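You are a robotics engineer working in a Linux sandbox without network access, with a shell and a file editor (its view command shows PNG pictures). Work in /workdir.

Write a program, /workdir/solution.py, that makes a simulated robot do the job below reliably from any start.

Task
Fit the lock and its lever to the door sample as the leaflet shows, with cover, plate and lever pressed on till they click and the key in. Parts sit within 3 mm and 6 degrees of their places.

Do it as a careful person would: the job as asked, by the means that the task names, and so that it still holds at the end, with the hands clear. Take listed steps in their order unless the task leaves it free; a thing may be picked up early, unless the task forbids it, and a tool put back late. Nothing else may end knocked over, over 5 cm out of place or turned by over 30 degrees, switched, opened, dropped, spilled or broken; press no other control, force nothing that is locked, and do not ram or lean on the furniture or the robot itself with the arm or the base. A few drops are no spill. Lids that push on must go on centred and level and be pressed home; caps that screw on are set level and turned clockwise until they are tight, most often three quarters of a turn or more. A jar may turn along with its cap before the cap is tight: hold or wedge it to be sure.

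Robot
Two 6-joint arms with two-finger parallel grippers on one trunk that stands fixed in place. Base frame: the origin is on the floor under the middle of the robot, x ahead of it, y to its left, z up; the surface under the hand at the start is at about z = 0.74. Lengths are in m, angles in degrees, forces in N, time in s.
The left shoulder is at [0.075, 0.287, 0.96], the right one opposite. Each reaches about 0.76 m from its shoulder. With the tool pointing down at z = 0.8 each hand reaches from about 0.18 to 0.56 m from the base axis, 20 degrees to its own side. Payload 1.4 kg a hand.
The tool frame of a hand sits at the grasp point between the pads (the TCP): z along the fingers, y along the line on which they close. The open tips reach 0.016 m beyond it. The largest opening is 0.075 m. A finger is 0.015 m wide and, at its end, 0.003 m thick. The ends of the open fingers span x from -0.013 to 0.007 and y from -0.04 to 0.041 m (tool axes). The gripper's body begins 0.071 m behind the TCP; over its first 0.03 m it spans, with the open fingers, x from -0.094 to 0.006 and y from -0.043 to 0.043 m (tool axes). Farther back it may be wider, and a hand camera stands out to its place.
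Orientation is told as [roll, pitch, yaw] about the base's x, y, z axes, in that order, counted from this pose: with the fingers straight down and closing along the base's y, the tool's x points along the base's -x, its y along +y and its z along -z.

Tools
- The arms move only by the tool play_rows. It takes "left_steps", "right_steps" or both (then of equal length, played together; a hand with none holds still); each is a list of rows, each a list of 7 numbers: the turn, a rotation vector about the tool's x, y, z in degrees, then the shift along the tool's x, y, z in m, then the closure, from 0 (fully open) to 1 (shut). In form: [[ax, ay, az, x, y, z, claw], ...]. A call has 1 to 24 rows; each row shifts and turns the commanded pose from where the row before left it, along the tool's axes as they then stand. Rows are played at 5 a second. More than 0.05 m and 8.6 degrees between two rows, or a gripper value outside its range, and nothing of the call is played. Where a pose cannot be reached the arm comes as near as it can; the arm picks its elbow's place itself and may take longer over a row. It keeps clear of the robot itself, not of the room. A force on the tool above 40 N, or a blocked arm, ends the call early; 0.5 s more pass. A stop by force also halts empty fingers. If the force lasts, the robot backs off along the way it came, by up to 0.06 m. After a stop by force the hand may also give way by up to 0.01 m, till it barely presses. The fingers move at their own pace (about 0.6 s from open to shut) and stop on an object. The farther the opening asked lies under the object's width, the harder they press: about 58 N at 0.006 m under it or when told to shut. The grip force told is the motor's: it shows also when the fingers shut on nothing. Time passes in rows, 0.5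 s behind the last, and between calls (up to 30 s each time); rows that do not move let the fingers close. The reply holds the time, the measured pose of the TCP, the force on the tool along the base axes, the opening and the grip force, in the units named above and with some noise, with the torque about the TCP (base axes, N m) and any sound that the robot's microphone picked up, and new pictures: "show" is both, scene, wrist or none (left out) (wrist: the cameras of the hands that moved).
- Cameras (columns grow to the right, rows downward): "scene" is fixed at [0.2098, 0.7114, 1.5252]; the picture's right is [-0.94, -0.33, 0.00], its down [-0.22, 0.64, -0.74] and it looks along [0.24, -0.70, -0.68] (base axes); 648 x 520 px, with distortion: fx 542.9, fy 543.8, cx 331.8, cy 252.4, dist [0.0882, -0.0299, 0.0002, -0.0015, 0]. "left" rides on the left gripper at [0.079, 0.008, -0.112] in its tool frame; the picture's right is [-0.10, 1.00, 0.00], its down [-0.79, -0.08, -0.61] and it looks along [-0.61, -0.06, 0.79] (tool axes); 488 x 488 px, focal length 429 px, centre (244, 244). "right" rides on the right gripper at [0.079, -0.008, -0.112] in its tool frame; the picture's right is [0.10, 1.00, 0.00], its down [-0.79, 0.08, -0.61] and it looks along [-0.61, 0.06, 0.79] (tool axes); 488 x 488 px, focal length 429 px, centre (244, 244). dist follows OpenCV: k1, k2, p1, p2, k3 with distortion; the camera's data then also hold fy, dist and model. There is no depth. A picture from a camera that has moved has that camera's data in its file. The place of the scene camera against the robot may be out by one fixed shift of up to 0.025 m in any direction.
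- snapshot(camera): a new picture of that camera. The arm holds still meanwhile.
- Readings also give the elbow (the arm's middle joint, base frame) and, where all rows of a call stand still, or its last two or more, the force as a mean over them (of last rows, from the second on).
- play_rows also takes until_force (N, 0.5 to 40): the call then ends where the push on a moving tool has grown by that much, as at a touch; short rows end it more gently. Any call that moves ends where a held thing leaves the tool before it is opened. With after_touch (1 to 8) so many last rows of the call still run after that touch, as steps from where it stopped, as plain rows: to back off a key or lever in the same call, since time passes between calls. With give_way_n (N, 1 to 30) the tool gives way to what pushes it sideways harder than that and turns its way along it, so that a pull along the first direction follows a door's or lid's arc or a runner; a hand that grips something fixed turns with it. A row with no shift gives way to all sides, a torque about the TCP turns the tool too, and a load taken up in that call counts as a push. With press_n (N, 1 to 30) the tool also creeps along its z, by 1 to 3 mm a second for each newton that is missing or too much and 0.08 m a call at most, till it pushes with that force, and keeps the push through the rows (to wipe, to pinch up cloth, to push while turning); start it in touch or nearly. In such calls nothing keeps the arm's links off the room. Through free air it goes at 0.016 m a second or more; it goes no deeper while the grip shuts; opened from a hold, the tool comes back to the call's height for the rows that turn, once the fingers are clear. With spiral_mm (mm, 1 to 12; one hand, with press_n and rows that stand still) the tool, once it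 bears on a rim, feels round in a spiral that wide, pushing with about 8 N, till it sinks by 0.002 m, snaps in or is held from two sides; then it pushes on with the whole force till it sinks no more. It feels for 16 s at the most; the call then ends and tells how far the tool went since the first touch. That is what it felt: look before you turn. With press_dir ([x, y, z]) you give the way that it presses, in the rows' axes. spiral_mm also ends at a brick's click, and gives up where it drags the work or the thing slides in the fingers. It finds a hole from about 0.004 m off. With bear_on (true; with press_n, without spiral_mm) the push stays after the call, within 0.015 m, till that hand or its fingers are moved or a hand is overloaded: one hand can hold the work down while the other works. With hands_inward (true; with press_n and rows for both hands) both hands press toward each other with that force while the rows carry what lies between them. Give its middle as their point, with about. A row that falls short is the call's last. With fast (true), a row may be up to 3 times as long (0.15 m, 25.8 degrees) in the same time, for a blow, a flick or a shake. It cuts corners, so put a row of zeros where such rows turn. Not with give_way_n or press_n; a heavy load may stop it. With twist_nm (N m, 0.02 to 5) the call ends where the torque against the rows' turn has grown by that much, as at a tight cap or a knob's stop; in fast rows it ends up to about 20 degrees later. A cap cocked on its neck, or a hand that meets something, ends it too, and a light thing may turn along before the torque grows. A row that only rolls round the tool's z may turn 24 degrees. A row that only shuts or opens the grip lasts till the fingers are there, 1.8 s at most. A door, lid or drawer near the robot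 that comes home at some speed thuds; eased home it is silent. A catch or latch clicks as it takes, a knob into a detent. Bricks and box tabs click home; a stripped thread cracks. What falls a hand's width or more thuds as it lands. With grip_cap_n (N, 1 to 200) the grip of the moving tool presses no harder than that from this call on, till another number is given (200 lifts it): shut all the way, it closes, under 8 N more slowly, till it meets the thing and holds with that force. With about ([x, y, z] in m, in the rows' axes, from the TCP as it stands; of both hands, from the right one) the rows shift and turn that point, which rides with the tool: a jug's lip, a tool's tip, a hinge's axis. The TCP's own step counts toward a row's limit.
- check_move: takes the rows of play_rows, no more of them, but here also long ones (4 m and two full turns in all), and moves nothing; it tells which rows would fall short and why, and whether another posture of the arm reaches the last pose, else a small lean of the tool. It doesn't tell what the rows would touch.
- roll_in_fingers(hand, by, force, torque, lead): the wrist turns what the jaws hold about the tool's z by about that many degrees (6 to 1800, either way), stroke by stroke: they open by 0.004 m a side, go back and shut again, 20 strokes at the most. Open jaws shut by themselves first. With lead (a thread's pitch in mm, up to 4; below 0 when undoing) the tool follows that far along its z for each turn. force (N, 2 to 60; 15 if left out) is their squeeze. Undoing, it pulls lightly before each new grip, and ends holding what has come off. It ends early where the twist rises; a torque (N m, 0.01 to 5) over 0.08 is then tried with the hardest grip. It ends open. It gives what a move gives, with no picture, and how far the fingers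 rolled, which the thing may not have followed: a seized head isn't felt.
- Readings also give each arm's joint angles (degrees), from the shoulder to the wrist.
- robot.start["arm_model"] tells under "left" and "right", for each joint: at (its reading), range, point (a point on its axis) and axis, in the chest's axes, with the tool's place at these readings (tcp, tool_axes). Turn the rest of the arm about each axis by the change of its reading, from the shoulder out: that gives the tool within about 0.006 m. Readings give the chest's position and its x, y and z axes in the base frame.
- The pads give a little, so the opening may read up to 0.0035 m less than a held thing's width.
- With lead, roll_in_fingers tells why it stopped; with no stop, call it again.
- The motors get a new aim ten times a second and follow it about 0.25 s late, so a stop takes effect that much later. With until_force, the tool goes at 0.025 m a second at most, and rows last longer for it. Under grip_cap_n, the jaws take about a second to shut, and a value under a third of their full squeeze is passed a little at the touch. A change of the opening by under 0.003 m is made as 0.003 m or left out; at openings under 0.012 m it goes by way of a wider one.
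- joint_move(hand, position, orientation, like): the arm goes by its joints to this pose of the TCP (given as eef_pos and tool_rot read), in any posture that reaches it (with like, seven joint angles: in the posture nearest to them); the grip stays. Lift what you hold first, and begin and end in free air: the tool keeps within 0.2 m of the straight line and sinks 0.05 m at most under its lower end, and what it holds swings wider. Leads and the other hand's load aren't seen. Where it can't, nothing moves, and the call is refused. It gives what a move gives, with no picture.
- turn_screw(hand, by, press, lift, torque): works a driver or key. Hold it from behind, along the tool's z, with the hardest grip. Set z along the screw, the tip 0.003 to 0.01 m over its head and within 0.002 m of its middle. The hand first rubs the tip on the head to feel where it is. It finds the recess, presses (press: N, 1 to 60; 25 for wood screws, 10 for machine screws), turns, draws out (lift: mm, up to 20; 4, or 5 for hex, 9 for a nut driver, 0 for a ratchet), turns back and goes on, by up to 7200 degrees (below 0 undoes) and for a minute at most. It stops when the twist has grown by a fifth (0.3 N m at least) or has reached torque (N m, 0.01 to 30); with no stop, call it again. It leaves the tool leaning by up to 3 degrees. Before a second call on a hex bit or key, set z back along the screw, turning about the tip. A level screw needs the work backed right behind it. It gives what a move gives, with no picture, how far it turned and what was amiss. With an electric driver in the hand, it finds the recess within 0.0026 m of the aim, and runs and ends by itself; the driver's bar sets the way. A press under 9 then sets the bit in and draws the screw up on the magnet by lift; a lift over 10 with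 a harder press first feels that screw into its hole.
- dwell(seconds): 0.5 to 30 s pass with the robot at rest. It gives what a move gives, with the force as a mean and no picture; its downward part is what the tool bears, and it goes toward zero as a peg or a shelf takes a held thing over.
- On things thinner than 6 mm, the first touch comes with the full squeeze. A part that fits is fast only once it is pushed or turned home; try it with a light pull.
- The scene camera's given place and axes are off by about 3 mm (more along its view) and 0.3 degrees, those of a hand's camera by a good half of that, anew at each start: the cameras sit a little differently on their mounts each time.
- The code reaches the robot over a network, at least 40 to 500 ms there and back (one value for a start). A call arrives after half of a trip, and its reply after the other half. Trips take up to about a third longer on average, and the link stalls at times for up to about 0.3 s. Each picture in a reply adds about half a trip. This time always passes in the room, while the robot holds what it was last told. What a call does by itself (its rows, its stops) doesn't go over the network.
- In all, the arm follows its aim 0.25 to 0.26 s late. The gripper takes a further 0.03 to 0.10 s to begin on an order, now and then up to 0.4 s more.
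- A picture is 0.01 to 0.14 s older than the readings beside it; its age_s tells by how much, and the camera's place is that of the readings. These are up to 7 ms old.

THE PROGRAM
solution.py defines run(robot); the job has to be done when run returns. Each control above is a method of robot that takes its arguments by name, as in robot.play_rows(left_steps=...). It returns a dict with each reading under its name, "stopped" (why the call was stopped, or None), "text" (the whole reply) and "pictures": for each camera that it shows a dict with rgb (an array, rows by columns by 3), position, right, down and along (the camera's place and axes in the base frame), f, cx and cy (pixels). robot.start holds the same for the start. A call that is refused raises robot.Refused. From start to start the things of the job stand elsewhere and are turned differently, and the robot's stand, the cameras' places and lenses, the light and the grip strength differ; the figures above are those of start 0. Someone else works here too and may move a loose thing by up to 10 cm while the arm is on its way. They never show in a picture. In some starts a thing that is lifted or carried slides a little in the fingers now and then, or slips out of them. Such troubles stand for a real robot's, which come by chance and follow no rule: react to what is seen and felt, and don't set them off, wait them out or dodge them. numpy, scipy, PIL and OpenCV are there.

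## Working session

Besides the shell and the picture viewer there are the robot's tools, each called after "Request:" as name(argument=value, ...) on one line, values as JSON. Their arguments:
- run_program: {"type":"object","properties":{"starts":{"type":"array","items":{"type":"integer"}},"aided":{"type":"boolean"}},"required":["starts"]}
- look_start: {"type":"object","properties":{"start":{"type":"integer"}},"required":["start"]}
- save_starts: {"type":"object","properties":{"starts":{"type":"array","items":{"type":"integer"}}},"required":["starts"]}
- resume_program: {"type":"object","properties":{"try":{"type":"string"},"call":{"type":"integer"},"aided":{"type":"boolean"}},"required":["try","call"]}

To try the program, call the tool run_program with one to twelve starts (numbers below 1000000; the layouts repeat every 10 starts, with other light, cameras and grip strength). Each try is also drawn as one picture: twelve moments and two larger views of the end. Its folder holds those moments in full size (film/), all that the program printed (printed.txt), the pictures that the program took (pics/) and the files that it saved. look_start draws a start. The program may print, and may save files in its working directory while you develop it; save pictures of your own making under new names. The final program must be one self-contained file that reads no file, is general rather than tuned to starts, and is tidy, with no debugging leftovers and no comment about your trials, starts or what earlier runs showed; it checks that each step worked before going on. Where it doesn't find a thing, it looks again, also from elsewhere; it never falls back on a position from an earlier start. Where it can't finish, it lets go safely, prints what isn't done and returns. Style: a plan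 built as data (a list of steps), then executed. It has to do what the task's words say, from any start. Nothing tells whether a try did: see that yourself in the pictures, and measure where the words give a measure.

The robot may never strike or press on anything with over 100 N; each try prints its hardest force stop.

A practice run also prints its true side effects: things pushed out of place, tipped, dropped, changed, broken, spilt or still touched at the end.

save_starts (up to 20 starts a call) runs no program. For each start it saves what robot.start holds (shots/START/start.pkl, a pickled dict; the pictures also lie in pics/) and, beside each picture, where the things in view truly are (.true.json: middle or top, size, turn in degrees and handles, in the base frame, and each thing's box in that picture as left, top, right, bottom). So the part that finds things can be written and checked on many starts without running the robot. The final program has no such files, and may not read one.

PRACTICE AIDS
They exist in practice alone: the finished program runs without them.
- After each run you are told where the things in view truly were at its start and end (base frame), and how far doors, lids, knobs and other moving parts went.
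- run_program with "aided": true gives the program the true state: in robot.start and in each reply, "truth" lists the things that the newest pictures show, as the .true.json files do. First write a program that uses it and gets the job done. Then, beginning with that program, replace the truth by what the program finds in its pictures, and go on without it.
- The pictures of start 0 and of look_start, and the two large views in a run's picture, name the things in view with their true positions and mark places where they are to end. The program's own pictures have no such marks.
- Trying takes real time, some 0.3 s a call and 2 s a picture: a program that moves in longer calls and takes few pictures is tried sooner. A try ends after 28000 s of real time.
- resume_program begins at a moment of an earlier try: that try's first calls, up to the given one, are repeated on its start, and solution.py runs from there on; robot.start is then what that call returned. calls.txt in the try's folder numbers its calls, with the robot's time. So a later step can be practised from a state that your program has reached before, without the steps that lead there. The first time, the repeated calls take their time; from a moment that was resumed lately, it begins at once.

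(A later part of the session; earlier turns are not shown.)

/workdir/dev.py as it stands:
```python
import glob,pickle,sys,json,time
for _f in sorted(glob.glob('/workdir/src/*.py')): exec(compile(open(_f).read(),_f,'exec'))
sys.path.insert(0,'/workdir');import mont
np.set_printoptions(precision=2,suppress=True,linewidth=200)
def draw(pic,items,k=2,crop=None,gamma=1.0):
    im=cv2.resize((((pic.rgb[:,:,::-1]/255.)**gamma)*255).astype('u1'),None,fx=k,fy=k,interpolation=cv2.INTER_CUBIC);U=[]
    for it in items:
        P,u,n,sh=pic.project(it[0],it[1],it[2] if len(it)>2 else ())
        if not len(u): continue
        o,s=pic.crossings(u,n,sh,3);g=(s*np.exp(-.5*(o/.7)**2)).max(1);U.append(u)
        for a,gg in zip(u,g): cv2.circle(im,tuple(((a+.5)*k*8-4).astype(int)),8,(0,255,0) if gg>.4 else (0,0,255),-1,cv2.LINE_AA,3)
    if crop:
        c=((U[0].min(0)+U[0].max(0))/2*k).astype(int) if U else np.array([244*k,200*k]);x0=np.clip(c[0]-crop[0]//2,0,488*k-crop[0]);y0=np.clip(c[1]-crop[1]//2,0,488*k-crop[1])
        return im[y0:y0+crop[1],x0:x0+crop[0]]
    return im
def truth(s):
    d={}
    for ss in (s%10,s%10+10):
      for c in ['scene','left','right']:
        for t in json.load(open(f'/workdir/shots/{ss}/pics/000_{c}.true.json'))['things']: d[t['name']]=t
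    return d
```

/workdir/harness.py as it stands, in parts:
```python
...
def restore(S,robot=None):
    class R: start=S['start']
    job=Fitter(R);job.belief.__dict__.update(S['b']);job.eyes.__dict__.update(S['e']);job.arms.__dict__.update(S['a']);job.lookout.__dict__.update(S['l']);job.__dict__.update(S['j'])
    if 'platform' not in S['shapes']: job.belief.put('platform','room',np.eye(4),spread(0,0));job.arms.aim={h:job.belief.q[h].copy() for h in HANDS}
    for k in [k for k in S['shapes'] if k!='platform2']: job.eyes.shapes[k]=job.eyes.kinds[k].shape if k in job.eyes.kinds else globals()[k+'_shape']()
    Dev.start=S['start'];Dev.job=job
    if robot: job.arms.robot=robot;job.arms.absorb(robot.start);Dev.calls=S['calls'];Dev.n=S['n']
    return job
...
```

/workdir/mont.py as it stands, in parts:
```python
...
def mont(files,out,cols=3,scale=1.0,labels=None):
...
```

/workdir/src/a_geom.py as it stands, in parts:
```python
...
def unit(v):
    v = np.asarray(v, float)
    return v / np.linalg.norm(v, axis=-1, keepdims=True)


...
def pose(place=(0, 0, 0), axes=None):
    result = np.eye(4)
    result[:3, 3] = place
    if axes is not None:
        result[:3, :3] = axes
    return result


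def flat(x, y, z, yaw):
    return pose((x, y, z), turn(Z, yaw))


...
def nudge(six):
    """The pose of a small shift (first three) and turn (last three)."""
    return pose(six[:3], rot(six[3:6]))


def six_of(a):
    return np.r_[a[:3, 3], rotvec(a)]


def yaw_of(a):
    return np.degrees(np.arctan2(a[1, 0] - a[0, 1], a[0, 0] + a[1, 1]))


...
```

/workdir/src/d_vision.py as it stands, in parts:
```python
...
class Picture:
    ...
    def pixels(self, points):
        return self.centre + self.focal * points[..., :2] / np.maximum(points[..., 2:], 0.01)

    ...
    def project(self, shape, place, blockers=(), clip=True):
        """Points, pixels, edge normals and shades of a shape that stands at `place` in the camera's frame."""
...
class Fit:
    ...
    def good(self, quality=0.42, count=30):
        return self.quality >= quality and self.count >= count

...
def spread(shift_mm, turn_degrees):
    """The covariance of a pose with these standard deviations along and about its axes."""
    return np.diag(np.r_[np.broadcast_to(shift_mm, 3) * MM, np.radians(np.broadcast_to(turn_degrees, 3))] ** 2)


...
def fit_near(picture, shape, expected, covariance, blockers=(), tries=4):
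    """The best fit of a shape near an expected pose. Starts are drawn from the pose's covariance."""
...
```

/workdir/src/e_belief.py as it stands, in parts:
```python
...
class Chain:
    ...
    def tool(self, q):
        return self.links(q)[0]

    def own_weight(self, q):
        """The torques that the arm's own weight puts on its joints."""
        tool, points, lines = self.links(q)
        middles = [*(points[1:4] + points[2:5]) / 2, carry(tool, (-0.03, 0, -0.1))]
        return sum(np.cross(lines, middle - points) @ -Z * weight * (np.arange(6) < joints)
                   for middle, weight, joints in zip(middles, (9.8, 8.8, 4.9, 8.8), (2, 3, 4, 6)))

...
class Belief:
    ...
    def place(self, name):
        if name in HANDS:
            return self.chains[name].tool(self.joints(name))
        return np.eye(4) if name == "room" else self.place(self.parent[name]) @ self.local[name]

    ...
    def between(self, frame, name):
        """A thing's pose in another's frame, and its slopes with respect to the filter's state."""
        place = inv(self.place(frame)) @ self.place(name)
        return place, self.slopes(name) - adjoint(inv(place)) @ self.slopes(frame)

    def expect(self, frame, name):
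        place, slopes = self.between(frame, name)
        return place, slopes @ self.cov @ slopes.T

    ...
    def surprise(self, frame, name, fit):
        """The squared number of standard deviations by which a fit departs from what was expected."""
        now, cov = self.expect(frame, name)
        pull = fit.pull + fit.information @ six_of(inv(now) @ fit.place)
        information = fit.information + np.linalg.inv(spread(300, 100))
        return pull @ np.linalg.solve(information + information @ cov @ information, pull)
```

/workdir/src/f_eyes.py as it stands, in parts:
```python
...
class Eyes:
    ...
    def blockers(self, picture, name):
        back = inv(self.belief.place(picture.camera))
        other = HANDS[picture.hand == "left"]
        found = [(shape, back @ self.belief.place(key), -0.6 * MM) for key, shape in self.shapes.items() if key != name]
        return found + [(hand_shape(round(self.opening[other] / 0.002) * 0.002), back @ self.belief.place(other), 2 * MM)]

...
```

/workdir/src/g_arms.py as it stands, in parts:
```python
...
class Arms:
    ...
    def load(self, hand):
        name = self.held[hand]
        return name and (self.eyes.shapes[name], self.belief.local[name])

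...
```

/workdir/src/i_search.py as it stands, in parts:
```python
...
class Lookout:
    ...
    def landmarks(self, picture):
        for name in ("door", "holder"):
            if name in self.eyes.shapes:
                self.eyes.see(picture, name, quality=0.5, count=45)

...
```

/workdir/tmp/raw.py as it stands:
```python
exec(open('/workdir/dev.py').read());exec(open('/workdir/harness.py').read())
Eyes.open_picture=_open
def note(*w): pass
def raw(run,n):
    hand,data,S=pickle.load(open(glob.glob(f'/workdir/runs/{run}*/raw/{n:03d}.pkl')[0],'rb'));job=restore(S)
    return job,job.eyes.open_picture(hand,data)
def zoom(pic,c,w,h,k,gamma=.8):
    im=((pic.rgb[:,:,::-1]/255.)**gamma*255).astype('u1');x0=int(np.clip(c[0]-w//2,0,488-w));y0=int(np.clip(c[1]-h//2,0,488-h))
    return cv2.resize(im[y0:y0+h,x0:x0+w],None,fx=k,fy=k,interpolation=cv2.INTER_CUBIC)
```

```bash
cd /workdir; echo 39; grep -v settle runs/029_start39/log.txt | tail -12 | cut -c1-170; echo 33;  grep -v settle runs/029_start33/log.txt | tail -14 | cut -c1-170; echo 37; grep -v settle runs/029_start37/log.txt | sed -n '/PART cover/,$p' | cut -c1-170; grep CHECK runs/029*/log.txt
```

```text
39
350.3   press 2
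350.3   off [0.3 1.7 1. ] [ 0.  -0.1  0.1]
352.1   press 3
352.1   off [0.4 1.4 0.8] [ 0.1 -0.1  0.1]
358.0   pic 41 r door 0.77/69/0.76 s10 [-1.2  1.4  0.1  0.1 -0.2  0.2]
358.0   pic 41 r rose 0.79/111 s7 [ 1.  -0.1 -0.4  0.3 -0.4  0. ]
358.0   off [ 0.5 -0.1 -0. ] [ 0.2 -0.2 -0. ]
360.5 CALL 172 dwell {'seconds': 0.5} F [-0.1, -0.2, -0.1] 
360.5 CHECKPOINT 172 rose
360.5 PART cover right 12.7613082536859 [ 2.5   4.33 -8.66] 0.054
366.2   pic 42 r cover 0.23/135/0.11 s2 [ 0.9  0.4  1.2  0.1 -0.2 -2.4]
366.2 SETBACK the cover is not where it was
33
159.8   tip [-0.5 -0.6 -1.4]
162.9   short 0.4214532506067181
164.8   pic 21 l door 0.70/215/0.79 s10 [-1.4 -0.5  0.6 -0.2  0.1  0. ]
164.8   pic 21 l lock 0.77/45 s6 [-2.4  0.   0.5 -0.1  0.1  0. ]
164.8   corner [74.5  0.   0.3] [-0.   0.1  0. ]
164.8   pic 22 l door 0.70/215/0.79 s4 [-0.6  0.2  0.1 -0.   0.1  0. ]
164.8   pic 22 l lock 0.77/44 s3 [-1.3  0.   0.4 -0.  -0.   0. ]
164.8   corner [73.7  0.   0.7] [-0.1  0.1  0. ]
171.6   tip [ 1.1 -3.1 -0.4]
174.8   short 0.17146818797925123
176.9   pic 23 l door 0.73/217/0.81 s4 [-0.9 -0.1  0.5 -0.   0.   0. ]
176.9   pic 23 l lock 0.71/52 s6 [-2.2  0.   0.3  0.  -0.   0. ]
176.9   corner [74.7  0.   0.2] [-0.  0.  0.]
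176.9 SETBACK the lock does not go home
37
288.9 PART cover right 11.655212938190266 [ 4.08  1.09 -9.06] 0.054
293.5   pic 41 r door 0.75/59 s11 [0.4 0.7 1.6 0.3 0.1 0. ]
293.5   pic 41 r cover 0.58/135/0.65 s4 [-0.5  0.3  0.9  0.1  0.  -1.9]
295.4   pic 42 r door 0.78/70 s6 [-0.2 -0.1 -0.4  0.   0.1  0. ]
295.4   pic 42 r cover 0.59/134/0.61 s1 [ 0.2 -0.3  0.1 -0.1 -0.  -0.4]
298.6   pic 43 r cover 0.62/135/0.48 s1 [ 0.3  0.5  0.2  0.  -0.1 -0.3]
300.6 closed 52.6 54.0 50.9
302.2 weight 0.33888766876687876
302.2   pic 44 r door 0.80/55 s4 [-0.2  0.   0.2 -0.   0.1 -0. ]
302.2   pic 44 r cover 0.54/116/0.11 s0 [-0.6  0.1  0.5 -0.   0.1  0.1]
302.2 in hand [ 0.5  0.   1.3 -0.2 -0.  -0.3]
303.8 CALL 186 dwell {'seconds': 0.5} F [0.2, 0.9, -1.1] 
303.8 CHECKPOINT 186 held cover
307.4   pic 45 r door 0.79/37 s1 [-0.2 -0.4 -0.4 -0.1  0.1 -0. ]
307.4   pic 45 r cover 0.61/116/0.30 s1 [ 0.   0.   0.  -0.  -0.2 -0.1]
309.1   pic 46 r door 0.76/42/0.91 s1 [-0.2 -0.4 -0.2 -0.2  0.   0.1]
309.1   pic 46 r cover 0.60/116/0.29 s1 [ 0.   0.  -0.   0.  -0.2 -0. ]
310.6   pic 47 r door 0.75/58/0.84 s1 [-0.3 -0.3 -0.1 -0.2 -0.  -0. ]
310.6   pic 47 r cover 0.62/117/0.32 s1 [-0.1 -0.1  0.1 -0.  -0.1  0.2]
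314.0   off [-0.5 -0.1 27.4] [-0.1  0.   0. ]
316.2   off [-2.7 -1.2 10.2] [-0.4  0.6 -0. ]
317.7   off [-1.2 -0.4  9.4] [-0.2  0.3 -0. ]
318.9   off [-1.4 -0.5  8.8] [-0.3  0.3  0. ]
320.1   off [-0.4  0.5  8.5] [-0.   0.1  0.1]
321.3   off [-1.   0.2  6.3] [-0.1  0.2  0.1]
323.0   off [-0.8  0.3  2.8] [-0.   0.2  0.1]
323.0   off [-0.8  0.3  2.8] [-0.   0.2  0.1]
324.5   press 4
324.5   off [-0.2  0.7  2.5] [0.  0.2 0. ]
325.9   press 8
325.9   off [0.4 1.3 3.1] [0.1 0.1 0.1]
327.4   press 12
327.4   off [0.8 1.4 3.5] [ 0.3 -0.3  0.1]
329.1 CALL 204 play_rows {} F [-4.6, -1.4, 14.6] heard: snap
329.1   press 16
329.1   off [0.1 1.2 2.6] [0.1 0.1 0. ]
330.5   press 20
330.5   off [-0.6  0.8  1.5] [0.1 0.1 0. ]
332.0   press 25
332.0   off [0.2 1.2 2.4] [0.2 0.  0. ]
333.8 CALL 207 play_rows {} F [0.2, 1.5, 3.5] stops so far: 1 | stopped in row 4 (right hand): the arm was blocked; the commanded pose is now the measured one
333.8   press 30
333.8   off [-0.1  0.3 -0.1] [-0.   0.1 -0. ]
335.3 CALL 208 play_rows {} F [0.7, 1.5, 3.5] stops so far: 1
336.7 CALL 209 play_rows {} F [-1.0, 2.1, 2.8] stops so far: 1
338.7 CALL 210 play_rows {} F [-0.6, 0.6, -1.2] stops so far: 1
338.7   pic 48 r door 0.64/92/0.81 s8 [-1.  -0.2 -1.5 -0.2 -0.  -0.1]
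338.7   pic 48 r cover 0.62/122/0.52 s3 [ 0.4  0.   0.7  0.2 -0.7  0. ]
338.7   off [0.2 0.  0.8] [ 0.2 -0.5 -0. ]
340.4 CALL 212 dwell {'seconds': 0.5} F [-0.6, 0.5, -0.9] stops so far: 1
340.4 CHECKPOINT 212 cover
340.4 PART plate right 14.324587690998847 [ 6.21 -1.66 -7.66] 0.054
346.0 CALL 213 play_rows {} F [0.1, 1.7, -0.3] stops so far: 1
347.0 CALL 214 play_rows {} F [-4.6, -5.7, 1.0] stops so far: 1
347.0   pic 49 r plate 0.13/166/0.08 s15 [ 1.7 -3.   3.  -0.3 -0.4 -0.3]
347.0 SETBACK the plate is not where it was
runs/029_start33/log.txt: 78.6 CHECKPOINT 23 survey
runs/029_start37/log.txt: 58.2 CHECKPOINT 17 survey
runs/029_start37/log.txt:138.6 CHECKPOINT 70 lock
runs/029_start37/log.txt:160.6 CHECKPOINT 83 held cylinder
runs/029_start37/log.txt:192.8 CHECKPOINT 106 cylinder
runs/029_start37/log.txt:210.5 CHECKPOINT 118 held spindle
runs/029_start37/log.txt:241.5 CHECKPOINT 140 spindle
runs/029_start37/log.txt:257.2 CHECKPOINT 152 held rose
runs/029_start37/log.txt:288.9 CHECKPOINT 175 rose
runs/029_start37/log.txt:303.8 CHECKPOINT 186 held cover
runs/029_start37/log.txt:340.4 CHECKPOINT 212 cover
runs/029_start39/log.txt: 77.1 CHECKPOINT 23 survey
runs/029_start39/log.txt:153.7 CHECKPOINT 62 lock
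runs/029_start39/log.txt:185.4 CHECKPOINT 77 held cylinder
runs/029_start39/log.txt:235.4 CHECKPOINT 103 cylinder
runs/029_start39/log.txt:258.2 CHECKPOINT 115 held spindle
runs/029_start39/log.txt:292.9 CHECKPOINT 134 spindle
runs/029_start39/log.txt:315.9 CHECKPOINT 147 held rose
runs/029_start39/log.txt:360.5 CHECKPOINT 172 rose
```

```bash
cd /workdir; cat > tmp/z1.py <<'E'
exec(open('/workdir/tmp/raw.py').read())
ims=[]
for run,n in (('029_start39',42),('029_start37',42),('029_start37',45),('029_start37',48)):
    job,p=raw(run,n);job.lookout.landmarks(p);P=job.belief.between(p.camera,'cover')[0];c=p.pixels(P[:3,3])
    ims.append(zoom(p,c,220,220,3))
    if n==48 or n==42 and run[-1]=='9':
        f=job.eyes.see(p,'cover',quality=0);d=draw(p,[(job.eyes.shapes['cover'],f.place,job.eyes.blockers(p,'cover'))],3,(660,660),.8);ims.append(d)
mont.mont(ims,'tmp/m.png',3,.9)
E
python tmp/z1.py
```

```text
(no output)
```

View /workdir/tmp/m.png

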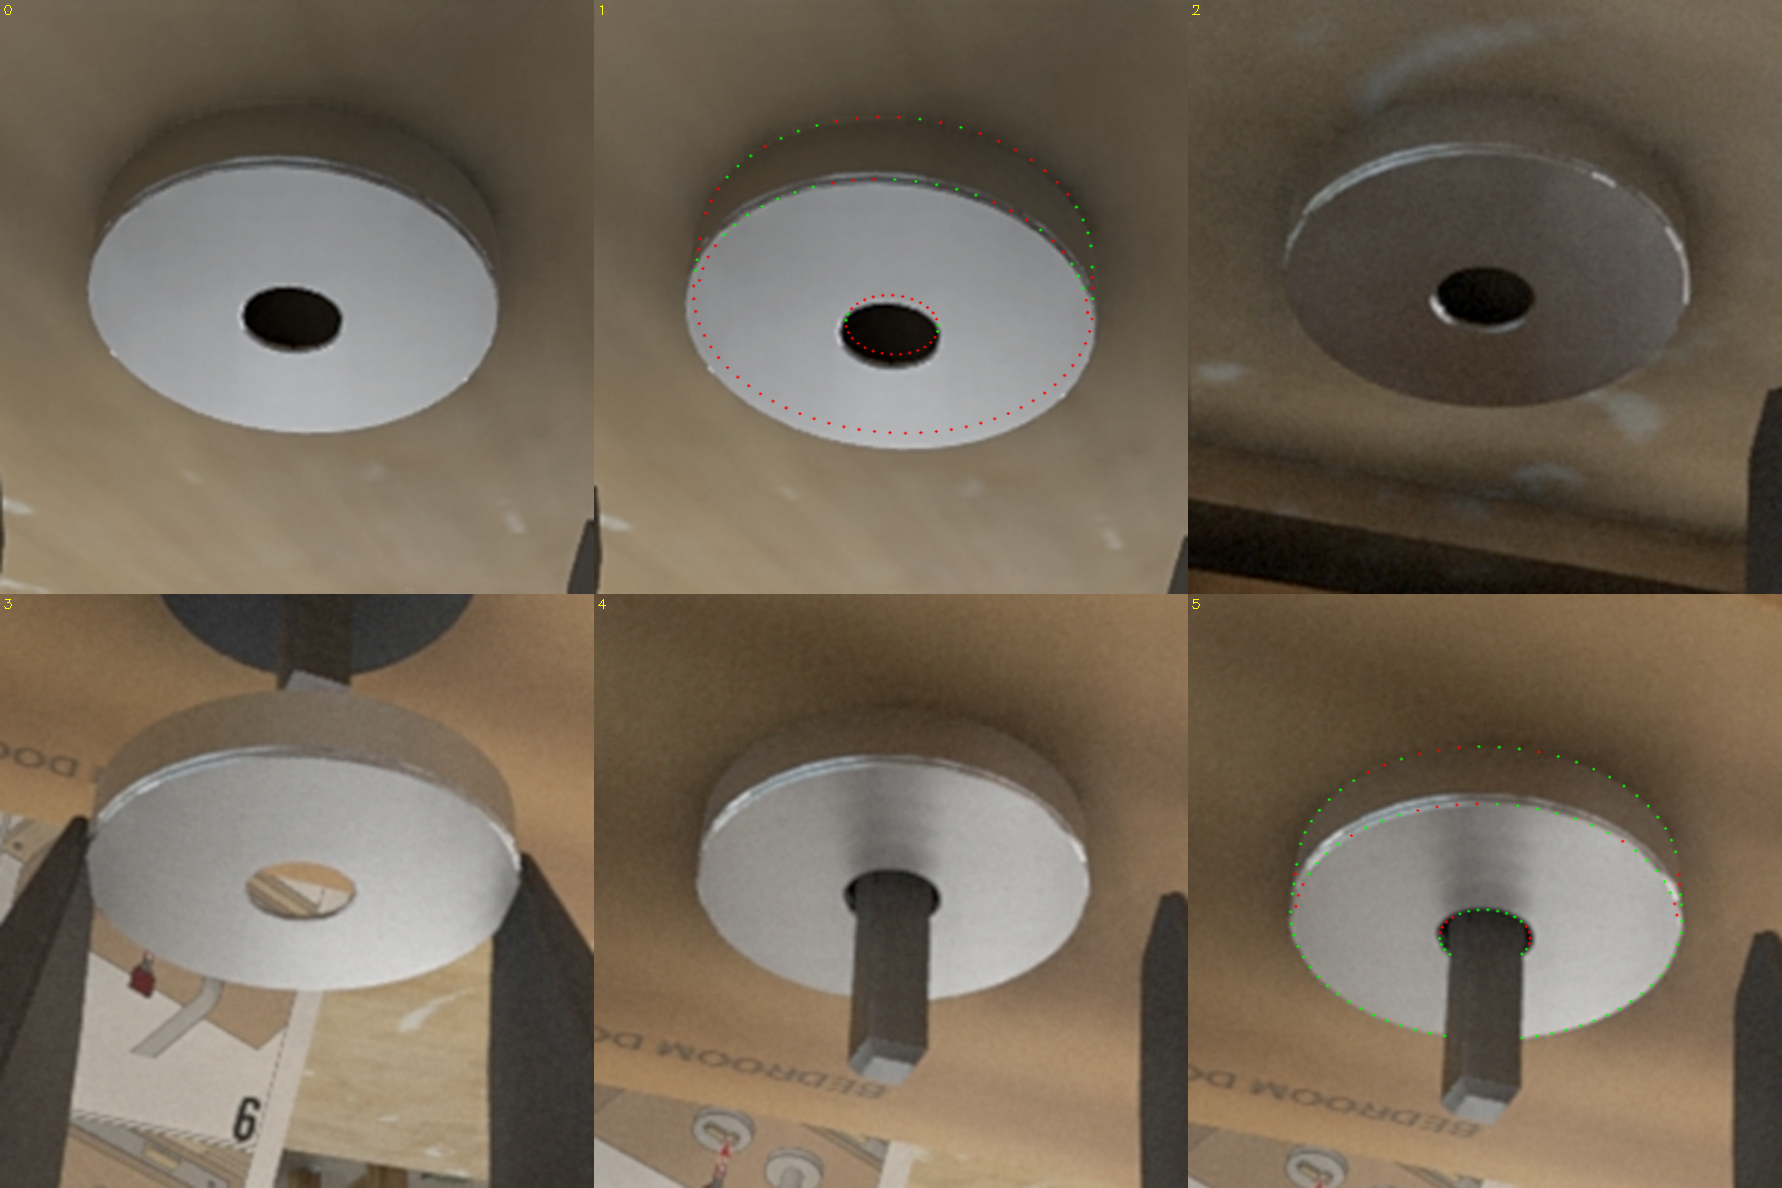

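```bash
cd /workdir; cat > tmp/z2.py <<'E'
exec(open('/workdir/tmp/raw.py').read())
job,p=raw('029_start39',42);B=job.belief;E=job.eyes
ex,cov=B.expect(p.camera,'cover');print(np.sqrt(np.diag(cov))*np.r_[[1e3]*3,[57.3]*3], B.place('cover')[:3,3],B.place('table')[:3,3],B.place('door')[:3,3])
for d in (spread(.5,.3),spread(2,.5),spread(5,1)):
    f=fit_near(p,E.shapes['cover'],ex,2*cov+d,E.blockers(p,'cover'))
    print(f,(B.place('cover')[:3,:3]@six_of(inv(ex)@f.place)[:3])*1e3,np.degrees(six_of(inv(ex)@f.place)[3:]),B.surprise(p.camera,'cover',f))
E
python tmp/z2.py; grep -E "cover" runs/029_start39/log.txt | cut -c1-120 | head; grep -E " r " runs/029_start39/log.txt | awk '{print $5,$6,$7}' | tr '\n' ';' | cut -c1-1800
```

```text
[1.09 1.22 0.97 0.2  0.19 5.  ] [0.35 0.14 0.75] [-0.    0.    0.74] [ 0.53 -0.04  0.8 ]
0.23/135/0.11 [0.87 0.41 1.2 ] [ 0.12 -0.19 -2.43] 2.3537436690208438
0.51/134/0.51 [ 0.2  -1.56  4.05] [0.2  0.23 6.74] 28.572293283938208
0.70/135/0.60 [-0.6  -3.03  5.96] [ 1.54  0.07 -0.67] 114.43923540104026
 72.2   pic 9 l cover 0.82/106/0.83 s-1 NEW
360.5 PART cover right 12.7613082536859 [ 2.5   4.33 -8.66] 0.054
366.2   pic 42 r cover 0.23/135/0.11 s2 [ 0.9  0.4  1.2  0.1 -0.2 -2.4]
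366.2 SETBACK the cover is not where it was
lock 0.71/321/0.78 s-1;plate 0.86/115/0.87 s-1;door 0.86/267/0.94 s5;lock 0.73/263/0.75 s4;door 0.76/86 s19;door 0.89/108/0.93 s3;holder 0.84/221/0.89 s-1;cylinder 0.80/182/0.86 s-1;door 0.86/229/0.87 s9;plate 0.81/168/0.87 s3;cylinder 0.67/135 s7;cylinder 0.69/136 s4;cylinder 0.69/136 s4;cylinder 0.66/97 s2;door 0.78/84/0.81 s16;cylinder 0.68/96 s2;door 0.70/80/0.74 s2;cylinder 0.67/96 s2;door 0.67/83/0.64 s7;cylinder 0.70/96 s2;door 0.67/81/0.63 s9;cylinder 0.66/87 s7;door 0.72/50 s4;holder 0.72/54 s1;spindle 0.75/73 s4;door 0.69/45 s1;holder 0.80/86/0.94 s9;spindle 0.76/79 s3;door 0.73/42 s1;holder 0.81/119/0.95 s4;spindle 0.78/79 s3;door 0.74/45 s2;holder 0.74/55 s2;spindle 0.83/69 s1;door 0.79/55 s6;spindle 0.92/69 s1;door 0.81/63/0.89 s5;spindle 0.92/69 s3;door 0.81/65/0.77 s3;spindle 0.91/69 s2;door 0.77/116/0.75 s6;spindle 0.72/55 s8;holder 0.87/46 s3;rose 0.81/122 s2;holder 0.88/46 s1;rose 0.77/122 s1;holder 0.90/42 s2;rose 0.76/113 s2;rose 0.76/115 s1;door 0.78/71/0.73 s5;rose 0.80/115 s2;door 0.74/87/0.67 s1;rose 0.80/115 s3;door 0.73/87/0.67 s5;rose 0.79/116 s2;door 0.77/69/0.76 s10;rose 0.79/111 s7;cover 0.23/135/0.11 s2;
```

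```bash
cd /workdir; cat > tmp/z2.py <<'E'
exec(open('/workdir/tmp/raw.py').read())
np.set_printoptions(precision=1)
for run,ns in (('029_start39',(9,10,22,30,36,42)),('029_start37',(7,20,30,41,49))):
  for n in ns:
    job,p=raw(run,n);B=job.belief;E=job.eyes
    print(n,p.hand[0],*[(k,(B.place(k)[:3,3]*1e3).round(1).tolist()) for k in('table','door','holder','cover','plate') if k in B.slot])
    print('   q',B.q[p.hand],'err',np.degrees(B.errors['right'][:6]).round(2).tolist(),np.degrees(B.errors['left'][:6]).round(2).tolist(),'give',B.give[p.hand])
E
python tmp/z2.py; cat tmp/cal.py | head -70
```

```text
9 l ('table', [-0.0, 0.0, 738.4]) ('door', [530.6, -38.8, 804.9]) ('holder', [448.9, -431.9, 767.4]) ('plate', [363.7, -4.5, 746.7])
   q [-11.7  -9.9 107.2  81.   90.1  -0.8] err [0.53, -0.13, 0.3, 0.43, -1.77, 4.11] [1.44, 0.71, -1.33, -1.29, -0.18, 0.4] give [-0.1  0.3 -0.9  0.8  0.   0. ]
10 l ('table', [-0.0, 0.0, 738.4]) ('door', [530.4, -37.7, 804.8]) ('holder', [449.2, -430.9, 767.3]) ('cover', [350.0, 137.9, 746.8]) ('plate', [363.4, -3.6, 746.7])
   q [ 17.1  56.7 121.1 -65.1 122.5 -78.9] err [0.4, -0.07, 0.25, 0.42, -1.76, 4.05] [1.31, 0.34, -0.75, -1.58, -0.26, 0.34] give [ 0.4  0.3  0.3 -0.5  0.3  0. ]
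22 r ('table', [-0.0, 0.0, 737.9]) ('door', [527.7, -35.6, 803.5]) ('holder', [447.4, -428.9, 766.1]) ('cover', [346.9, 138.7, 745.7]) ('plate', [360.5, -1.9, 745.7])
   q [ -14.7   51.8   49.4   75.3  101.3 -109.6] err [0.2, -0.08, 0.23, 0.53, -1.54, 4.07] [0.85, 0.08, -0.58, -1.19, -0.4, -0.29] give [ 0.2 -0.7  0.  -0.7  0.5 -0.2]
30 r ('table', [-0.0, 0.0, 738.7]) ('door', [527.5, -36.1, 803.9]) ('holder', [446.0, -429.5, 767.1]) ('cover', [346.8, 138.8, 746.4]) ('plate', [360.2, -2.4, 746.3])
   q [-33.9  41.   66.4  40.8  71.9 -33.7] err [0.5, -0.18, 0.09, 0.95, -1.34, 4.29] [0.89, 0.05, -0.6, -1.2, -0.4, -0.33] give [-0.2  0.5 -0.6 -0.4 -0.3  0.1]
36 r ('table', [-0.0, 0.0, 738.4]) ('door', [527.2, -36.5, 803.5]) ('holder', [446.0, -429.7, 766.6]) ('cover', [346.6, 138.5, 746.0]) ('plate', [359.9, -2.6, 745.9])
   q [ 11.8  31.2 114.2   4.5 102.4  15.2] err [0.51, -0.11, 0.06, 0.97, -1.31, 4.45] [0.94, 0.1, -0.61, -1.17, -0.4, -0.32] give [-0.   0.4 -0.4  0.2  0.1  0.1]
42 r ('table', [-0.0, 0.0, 738.4]) ('door', [527.0, -36.7, 803.4]) ('holder', [445.8, -429.9, 766.5]) ('cover', [346.5, 138.3, 745.9]) ('plate', [359.8, -2.8, 745.8])
   q [-57.3  46.9  83.6  17.2  93.1  -1.7] err [0.57, -0.1, 0.09, 0.94, -1.36, 4.47] [0.98, 0.11, -0.62, -1.15, -0.4, -0.32] give [-0.1  0.7  0.3 -0.3  0.6  0.4]
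7 l ('table', [-0.0, 0.0, 739.6]) ('door', [522.5, -71.7, 806.4]) ('holder', [492.2, -377.1, 769.0]) ('cover', [403.9, -78.3, 748.4]) ('plate', [439.9, 177.0, 748.5])
   q [ -0.9  53.4 136.4 -83.3  65.2 -97.7] err [-0.1, -0.59, 0.24, 0.87, 1.1, -0.12] [-0.65, 0.16, 0.16, 2.66, 0.17, -0.93] give [ 0.1  0.4  0.2 -0.1 -0.4 -0.5]
20 r ('table', [-0.0, -0.0, 740.4]) ('door', [521.3, -67.5, 807.1]) ('holder', [494.3, -373.1, 769.0]) ('cover', [402.8, -75.2, 749.2]) ('plate', [436.7, 180.9, 749.0])
   q [ 11.9  20.4 115.4  43.9  88.5 -27.8] err [-0.35, -0.4, -0.26, 1.04, 1.23, 0.08] [-0.97, 0.38, -0.98, 3.7, 0.18, -0.84] give [-0.2 -0.9 -0.6  0.8  0.1 -0.1]
30 r ('table', [0.0, -0.0, 740.7]) ('door', [522.0, -66.8, 806.8]) ('holder', [493.7, -372.5, 769.5]) ('cover', [403.3, -74.7, 749.2]) ('plate', [436.8, 181.3, 749.1])
   q [-28.7  40.8  67.1  45.   74.5 -27.6] err [-0.38, -0.23, -0.53, 1.16, 1.36, 0.22] [-1.06, 0.45, -1.02, 3.7, 0.2, -0.86] give [-0.1  0.2 -0.2 -0.   0.   0. ]
41 r ('table', [0.0, -0.0, 740.8]) ('door', [521.7, -67.2, 806.9]) ('holder', [493.2, -372.9, 769.4]) ('cover', [403.0, -75.0, 749.2]) ('plate', [436.7, 181.0, 749.1])
   q [-34.7  29.9 112.8  11.7  80.8 -18.5] err [-0.29, -0.33, -0.44, 1.17, 1.39, 0.24] [-1.01, 0.45, -1.02, 3.7, 0.19, -0.88] give [-0.1  0.7  0.1 -0.  -0.5  0.1]
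49 r ('table', [0.0, -0.0, 741.2]) ('door', [521.5, -67.3, 807.0]) ('holder', [493.0, -373.0, 769.5]) ('cover', [521.7, -67.4, 816.9]) ('plate', [436.4, 180.9, 749.5])
   q [-51.6  58.8  66.2  13.4  90.2   0.6] err [-0.26, -0.34, -0.45, 1.22, 1.43, 0.27] [-0.99, 0.39, -0.95, 3.68, 0.18, -0.87] give [ 0.1  0.6 -0.5 -0.3 -0.7  0.4]
exec(open('/workdir/tmp/raw.py').read())
D=[]
for r in ('027','028'):
    S,out=pickle.load(open(glob.glob(f'runs/{r}*/cal.pkl')[0],'rb'));job=restore(S)
    good=[o for o in out if o['qual']>.55 and o['n']>110];D.append((job,good));print(r,len(out),len(good))
# gravity torque shapes: point masses at elbow, wrist pitch, wrist, hand
def torques(ch,q):
    tool,P,L=ch.links(q)
    ms=[(1,(P[1]+P[2])/2,2),(.9,(P[2]+P[3])/2,3),(.5,(P[3]+P[4])/2,4),(.9,carry(tool,(-.03,0,-.1)),6)]
    t=np.zeros(6)
    for m,c,k in ms: t[:k]+=np.cross(L[:k],c-P[:k])@(-9.81*m*Z)
    return t
def fit(job,good,model,show=False):
    B=job.belief;n=dict(off=6,flex=6,len=3,base=6,tip=0,gain=6,back=6,ecc=12)
    def unpack(x):
        d={};i=6
        for h in HANDS:
            d[h]={'mount':x[i:i+6]};i+=6
            for k in model: d[h][k]=x[i:i+n[k]];i+=n[k]
        return d,i
    sig=dict(mount=np.r_[[2e-3]*3,[.004]*3],off=[.04]*6,flex=[.01]*6,len=[2e-3]*3,base=np.r_[[2e-3]*3,[.005]*3],gain=[.02]*6,back=[.005]*6,ecc=[.01]*12)
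    N=unpack(np.zeros(200))[1]
    def res(x,raw=False):
        d,_=unpack(x);door=B.place('door')@nudge(x[:6]);R=[];E=[]
        for o in good:
            h=o['h'];p=d[h];ch=B.chains[h];q=o['q']+np.degrees(p['off'])
            if 'flex' in p: q=q+np.degrees(p['flex']*torques(ch,q))
            if 'gain' in p: q=q+p['gain']*(o['q']-[0,40,80,30,90,0])
            if 'ecc' in p: q=q+np.degrees(p['ecc'][:6]*np.sin(np.radians(o['q']))+p['ecc'][6:]*np.cos(np.radians(o['q'])))
            if 'back' in p: q=q+np.degrees(p['back']*o['trail']/Arms.TRAIL)
            L=ch.lengths.copy()
            if 'len' in p: ch.lengths=L+p['len']
            T=ch.tool(q);ch.lengths=L
            if 'base' in p: T=pose(ch.base)@nudge(p['base'])@pose(-ch.base)@T
            cam=T@B.mounts[h]@nudge(p['mount']);e=six_of(inv(o['place'])@inv(cam)@door)
            W=np.linalg.inv(np.linalg.inv(o['info']+np.linalg.inv(spread(20,5)))+spread(.5,.1))
            R.append(np.linalg.cholesky(W).T@e);E.append(e)
        if raw: return np.array(R),np.array(E)
        return np.r_[np.concatenate(R),np.concatenate([d[h][k]/sig[k] for h in HANDS for k in d[h]]),x[3:5]/.001]
    r=least_squares(res,np.zeros(N),loss='soft_l1',f_scale=2,x_scale=.003,max_nfev=12);R,E=res(r.x,True)
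    print(model,'chi %.2f'%np.sqrt((R**2).mean()),'med|e|',np.median(abs(E),0)*1.48*np.r_[[1e3]*3,[57.3]*3])
    if show:
        d,_=unpack(r.x)
        for h in HANDS: print('  ',h,{k:np.round(v*(57.3 if k in('off','flex','back','ecc') else 1e3),2) for k,v in d[h].items() if k not in('mount',)})
if __name__=='__main__':
  job,good=D[int(sys.argv[1])]
  for m in (['off'],['off','flex'],['off','gain'],['off','len','base'],['off','flex','back'],['off','flex','gain'],['off','flex','len','base'],['off','flex','ecc']): fit(job,good,m,m in(['off','flex'],['off','flex','back'],['off','flex','gain']))
```

```bash
cd /workdir; cat > tmp/cal2.py <<'E'
exec(open('/workdir/tmp/raw.py').read())
import os
def collect(run):
    f=f'tmp/obs_{run}.pkl'
    if os.path.exists(f): return pickle.load(open(f,'rb'))
    N=len(glob.glob(f'runs/{run}/raw/*.pkl'));out=[]
    for n in range(1,N+1):
        job,p=raw(run,n)
        if n<N:
            S=pickle.load(open(f'runs/{run}/raw/{n+1:03d}.pkl','rb'))[2];j2=restore(S);b=job.belief
            keep=(dict(b.q),dict(b.give));op=dict(job.eyes.opening);held=dict(job.arms.held)
            j2.belief.q,j2.belief.give=keep;j2.eyes.opening=op;j2.arms.held=held;job=j2
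        B=job.belief;E=job.eyes
        for name in ('door','holder','lock','cover','plate'):
            if name not in E.shapes or B.parent[name]!='table': continue
            ex,cov=B.expect(p.camera,name);bl=E.blockers(p,name)
            if len(p.project(E.shapes[name],ex,bl)[0])<50: continue
            fit=max([fit_near(p,E.shapes[name],ex,2*cov+d,bl) for d in (spread(1,.3),spread(5,1))],key=lambda f:f.quality)
            if fit.good(.6,50): out.append(dict(n=n,h=p.hand,name=name,place=fit.place,info=fit.information,pull=fit.pull,q=B.q[p.hand].copy(),give=B.give[p.hand].copy(),qual=fit.quality,cnt=fit.count))
    pickle.dump((S,out),open(f,'wb'));return S,out
if __name__=='__main__':
    S,out=collect(sys.argv[1]);job=restore(S);B=job.belief
    np.set_printoptions(precision=1)
    for o in out:
        B.q[o['h']]=o['q'];B.give[o['h']]=o['give'];B.errors[o['h']][6:]=0
        T=B.place(o['h']+' camera')@o['place']
        if o['cnt']>100: print(o['n'],o['h'][0],o['name'][:5],o['cnt'],T[:3,3]*1e3,np.degrees([-T[1,2],T[0,2]]),o['q'].round().astype(int))
E
python tmp/cal2.py 029_start39
```

```text
1 r door 412 [528.5 -37.3 805.6] [0.3 0.3] [-34   7  76  76  90   0]
1 r lock 321 [631.3 316.4 771.9] [0.3 1.1] [-34   7  76  76  90   0]
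1 r plate 117 [361.7  -3.2 747.4] [0.5 0.6] [-34   7  76  76  90   0]
2 r door 267 [527.5 -37.3 804.7] [0.2 0.4] [-33  20  76  58  93  -1]
2 r lock 251 [632.2 317.9 768.5] [0.2 1. ] [-33  20  76  58  93  -1]
4 r door 108 [526.6 -37.4 803. ] [-0.1  0.4] [ 10  -8 103  81  91  -4]
4 r holde 221 [ 447.1 -430.9  766.6] [0.2 0.6] [ 10  -8 103  81  91  -4]
5 r door 229 [527.7 -36.6 806. ] [0.5 0.2] [-41  -9 106  80  92  -5]
5 r plate 168 [361.7  -1.6 746.8] [ 0.8 -0.3] [-41  -9 106  80  92  -5]
6 l door 483 [529.3 -34.1 805.2] [0.  0.2] [35  7 76 77 90  0]
6 l holde 166 [ 445.9 -429.   766.9] [-0.3  0.4] [35  7 76 77 90  0]
7 l door 453 [529.1 -34.4 804.3] [0.1 0.2] [31 21 75 61 89 -1]
8 l lock 414 [635.4 320.8 761.7] [-0.2  0.1] [-9  6 76 78 91  0]
9 l lock 257 [633.6 318.7 766.3] [-0.3  1. ] [-12 -10 107  81  90  -1]
9 l cover 106 [345.7 140.1 746.5] [-0.2 -0.1] [-12 -10 107  81  90  -1]
10 l lock 295 [632.4 317.9 765.4] [0.4 0.3] [ 17  57 121 -65 122 -79]
11 l lock 287 [632.4 319.9 765.5] [0.3 0.4] [ 17  58 119 -65 122 -78]
14 l door 119 [528.  -35.4 802.3] [-0.   0.7] [ 68  54 102 -22 156 -50]
15 l door 222 [528.6 -36.3 801.6] [-0.   0.9] [ 68  59 101 -28 156 -52]
16 l door 219 [533.7 -39.3 802.3] [-0.2  0.4] [ 64  64 100 -50 153 -69]
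17 l door 219 [526.7 -37.3 803.9] [-0.2  0.6] [ 62  60  97 -31 147 -58]
28 r holde 119 [ 445.  -430.9  766.9] [-0.3  0.7] [  8   8 136  -1  93  -1]
33 r door 117 [526.6 -36.4 803.4] [0.1 0.6] [-34  43  72  34  73 -33]
42 r cover 135 [345.5 135.5 751.9] [1.5 0.3] [-57  47  84  17  93  -2]
```

```bash
cd /workdir; (python tmp/cal2.py 029_start37 > /dev/null &  python tmp/cal2.py 029_start33 >/dev/null; wait); cat > tmp/cal3.py <<'E'
exec(open('/workdir/tmp/cal2.py').read().split("if __name__")[0])
ZS=dict(door=.8064,holder=.77,lock=.771,cover=.749,plate=.749)
def fit(run,model,show=False):
    S,good=collect(run);job=restore(S);B=job.belief
    n=dict(off=6,flex=1,flex6=6,len=3,base=6,gain=6,ecc=12,dh=12,give=1,f=1);names=sorted({o['name'] for o in good})
    P0={}
    for o in good:
        if o['name'] not in P0:
            B.q[o['h']]=o['q'];T=B.place(o['h']+' camera')@o['place'];P0[o['name']]=flat(*T[:2,3],ZS[o['name']],yaw_of(T))
    def unpack(x):
        d={};i=6*len(names)
        for h in HANDS:
            d[h]={'mount':x[i:i+6]};i+=6
            for k in model: d[h][k]=x[i:i+n[k]];i+=n[k]
        return d,i
    sig=dict(mount=np.r_[[2e-3]*3,[.004]*3],off=[.04]*6,flex=[.1],flex6=[.1]*6,len=[2e-3]*3,base=np.r_[[2e-3]*3,[.01]*3],gain=[.02]*6,ecc=[.01]*12,give=[.1],f=[.02])
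    N=unpack(np.zeros(300))[1]
    def res(x,raw=False):
        d,_=unpack(x);P={k:P0[k]@nudge(x[6*i:6*i+6]) for i,k in enumerate(names)};R=[];E=[]
        for o in good:
            h=o['h'];p=d[h];ch=B.chains[h];q=o['q']+np.degrees(p['off'])
            q=q+np.degrees((FLEX+p.get('flex',0)+p.get('flex6',0))*ch.own_weight(q)/STIFFNESS)-(FLEX+p.get('give',0))*o['give']
            if 'gain' in p: q=q+p['gain']*(o['q']-[0,40,80,30,90,0])
            if 'ecc' in p: q=q+np.degrees(p['ecc'][:6]*np.sin(np.radians(o['q']))+p['ecc'][6:]*np.cos(np.radians(o['q'])))
            L=ch.lengths.copy()
            if 'len' in p: ch.lengths=L+p['len']
            T=ch.tool(q);ch.lengths=L
            if 'base' in p: T=pose(ch.base)@nudge(p['base'])@pose(-ch.base)@T
            cam=T@B.mounts[h]@nudge(p['mount']);pl=o['place'].copy()
            if 'f' in p: pl[2,3]*=1+p['f'][0]
            e=six_of(inv(pl)@inv(cam)@P[o['name']])
            ray=unit(inv(pl)[:3,3]);C=spread(.6,.1);C[:3,:3]+=np.outer(ray,ray)*(np.linalg.norm(pl[:3,3])*(.008 if o['name'] in('cover','plate') else .002))**2
            W=np.linalg.inv(np.linalg.inv(o['info']+np.linalg.inv(spread(20,5)))+C)
            R.append(np.linalg.cholesky(W).T@e);E.append(e)
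        if raw: return np.array(R),np.array(E)
        return np.r_[np.concatenate(R),np.concatenate([d[h][k]/sig[k] for h in HANDS for k in d[h]]),(x[:6*len(names)].reshape(-1,6)[:,2:5]/[.0005,.001,.001]).ravel()]
    r=least_squares(res,np.zeros(N),loss='soft_l1',f_scale=2,x_scale=.003,max_nfev=10);R,E=res(r.x,True)
    print(model,'chi %.2f'%np.sqrt((R**2).mean()),'cost %.0f'%r.cost,len(good))
    d,_=unpack(r.x)
    if show:
        for h in HANDS: print('  ',h,{k:np.round(v*(57.3 if k in('off','back','ecc') else 1 if k in('flex','flex6','give') else 1e3),2).tolist() for k,v in d[h].items()})
        print('  ',{k:np.round((P0[k]@nudge(r.x[6*i:6*i+6]))[:3,3]*1e3,1).tolist() for i,k in enumerate(names)})
    if show>1:
        for o,e,rr in zip(good,E,R):
            if o['cnt']>100: print(o['n'],o['h'][0],o['name'][:5],(e*np.r_[[1e3]*3,[57.3]*3]).round(1),(rr@rr).round())
if __name__=='__main__':
  for m in sys.argv[3:]: fit(sys.argv[1],m.split(','),int(sys.argv[2]))
E
(python tmp/cal3.py 029_start39 2 off > tmp/o1 &  python tmp/cal3.py 029_start39 1 off,flex,give off,base off,f off,len off,gain > tmp/o2; wait); cat tmp/o1 tmp/o2
```

```text
['off'] chi 1.53 cost 261 39
   left {'mount': [-0.78, 1.04, -4.65, -0.69, 2.68, 1.9], 'off': [0.78, -0.53, -0.33, -0.8, -0.43, 0.02]}
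   right {'mount': [-1.79, -0.57, -0.36, -1.82, 14.43, -34.71], 'off': [0.3, -0.33, 0.27, 1.02, -1.29, 2.42]}
   {'cover': [343.7, 139.8, 749.9], 'door': [526.5, -34.3, 805.5], 'holder': [445.9, -428.4, 768.6], 'lock': [630.1, 320.7, 769.4], 'plate': [358.6, -0.3, 748.9]}
1 r door [-0.2  0.5 -1.6  0.   0.2 -0.2] 8.0
1 r lock [ 2.9  0.7 -3.1 -0.3 -0.8 -0.6] 14.0
1 r plate [ 0.   1.8  0.2 -0.6 -0.2 -0.4] 8.0
2 r door [ 0.8  0.5 -1.1  0.1  0.1 -0.1] 5.0
2 r lock [ 1.4 -0.6 -0.1 -0.2 -0.8 -0.4] 13.0
4 r door [ 1.4 -0.   2.5  0.4 -0.  -0.5] 15.0
4 r holde [-2.1 -0.2  1.  -0.1 -0.4 -0.5] 18.0
5 r door [ 0.6 -0.8 -1.3 -0.2  0.3 -0.3] 7.0
5 r plate [-1.3  0.3  1.5 -0.3  0.6 -0.4] 1.0
6 l door [ 0.5 -3.7 -3.3  0.2  0.3  0.1] 37.0
6 l holde [ 1.7 -2.3 -2.1  0.2 -0.1  0.5] 5.0
7 l door [ 0.4 -2.8 -3.2  0.1  0.3  0.1] 30.0
8 l lock [-0.9 -0.1  4.   0.4  0.   0.6] 18.0
9 l lock [ 0.3  1.5 -0.1  0.2 -0.9  0.6] 20.0
9 l cover [ 0.5  0.5  0.2  0.2  0.1 -0.3] 1.0
10 l lock [ 0.5  1.3  1.4 -0.2 -0.1 -0.3] 13.0
11 l lock [-0.1 -0.7  1.3 -0.1 -0.2 -0.4] 11.0
14 l door [-0.1 -1.1  0.3  0.3 -0.2 -0.1] 8.0
15 l door [-0.9  0.1  0.9  0.3 -0.4  0.7] 14.0
16 l door [-6.3  3.1  0.4  0.4  0.1  0.4] 60.0
17 l door [ 1.1  1.  -1.5  0.4 -0.1  0.2] 21.0
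28 r holde [ 0.4 -0.2 -0.3  0.4 -0.5  0.1] 14.0
33 r door [ 1.2 -0.5 -0.3  0.2 -0.2  0. ] 6.0
42 r cover [ 0.9  2.1 -4.5 -1.4 -0.2  0.3] 52.0
['off', 'flex', 'give'] chi 1.53 cost 261 39
   left {'mount': [-0.8, 1.07, -4.67, -0.77, 2.64, 1.9], 'off': [0.78, -0.52, -0.33, -0.79, -0.43, 0.02], 'flex': [-0.0], 'give': [-0.0]}
   right {'mount': [-1.8, -0.53, -0.43, -1.87, 14.43, -34.74], 'off': [0.3, -0.31, 0.27, 1.02, -1.29, 2.41], 'flex': [-0.0], 'give': [-0.0]}
   {'cover': [343.7, 139.7, 749.9], 'door': [526.5, -34.3, 805.5], 'holder': [445.8, -428.4, 768.6], 'lock': [630.1, 320.7, 769.4], 'plate': [358.6, -0.3, 748.9]}
['off', 'base'] chi 2.39 cost 385 39
   left {'mount': [-2.96, 1.26, -1.45, -3.43, 1.23, 0.12], 'off': [0.31, -0.37, -0.37, -0.44, -0.17, 0.06], 'base': [-2.28, -0.67, 2.22, 0.61, -7.52, -5.3]}
   right {'mount': [-3.47, -0.37, 0.91, 2.49, 9.08, -25.99], 'off': [-0.26, -0.03, 0.33, 0.44, -0.77, 1.56], 'base': [1.86, -5.32, 2.0, -14.23, -9.01, 4.54]}
   {'cover': [342.2, 137.4, 749.2], 'door': [527.1, -33.5, 805.8], 'holder': [452.3, -430.3, 771.1], 'lock': [630.9, 320.4, 769.8], 'plate': [363.9, -3.1, 748.7]}
['off', 'f'] chi 1.50 cost 258 39
   left {'mount': [-0.8, 1.02, -5.65, -0.72, 2.57, 1.92], 'off': [0.79, -0.54, -0.35, -0.77, -0.44, 0.01], 'f': [3.78]}
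   right {'mount': [-1.84, -0.46, 0.05, -1.6, 14.35, -34.71], 'off': [0.31, -0.33, 0.28, 0.99, -1.29, 2.41], 'f': [-1.88]}
   {'cover': [343.7, 139.7, 749.9], 'door': [526.6, -34.4, 805.5], 'holder': [446.0, -428.5, 768.6], 'lock': [629.9, 320.7, 769.4], 'plate': [358.7, -0.4, 748.9]}
['off', 'len'] chi 1.41 cost 220 39
   left {'mount': [-1.4, 2.2, -1.37, -1.34, 4.57, 3.57], 'off': [0.89, -0.09, -0.27, -1.23, -0.64, 0.07], 'len': [1.01, -3.72, -2.43]}
   right {'mount': [-1.34, -0.93, -0.59, -3.91, 8.55, -27.33], 'off': [0.46, -0.12, 0.03, 1.1, -1.19, 2.67], 'len': [0.52, -1.47, -0.11]}
   {'cover': [344.4, 138.2, 750.1], 'door': [525.9, -35.8, 805.7], 'holder': [444.6, -429.2, 769.5], 'lock': [629.6, 317.9, 770.1], 'plate': [360.8, -2.9, 749.0]}
['off', 'gain'] chi 1.40 cost 213 39
   left {'mount': [-1.75, 0.19, -2.73, -4.12, 1.47, 0.09], 'off': [0.63, -0.49, -0.28, -0.87, -0.34, 0.09], 'gain': [5.92, -0.58, -4.37, 0.78, 10.31, 4.78]}
   right {'mount': [-2.06, 0.33, -2.43, -3.78, 14.41, -34.26], 'off': [0.36, -0.08, 0.26, 0.56, -1.26, 2.43], 'gain': [-1.12, -1.84, -0.59, 6.81, 7.24, 0.23]}
   {'cover': [345.9, 140.5, 749.7], 'door': [526.7, -34.9, 805.9], 'holder': [446.6, -428.7, 769.7], 'lock': [631.6, 322.0, 769.0], 'plate': [357.6, 1.0, 749.0]}
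```

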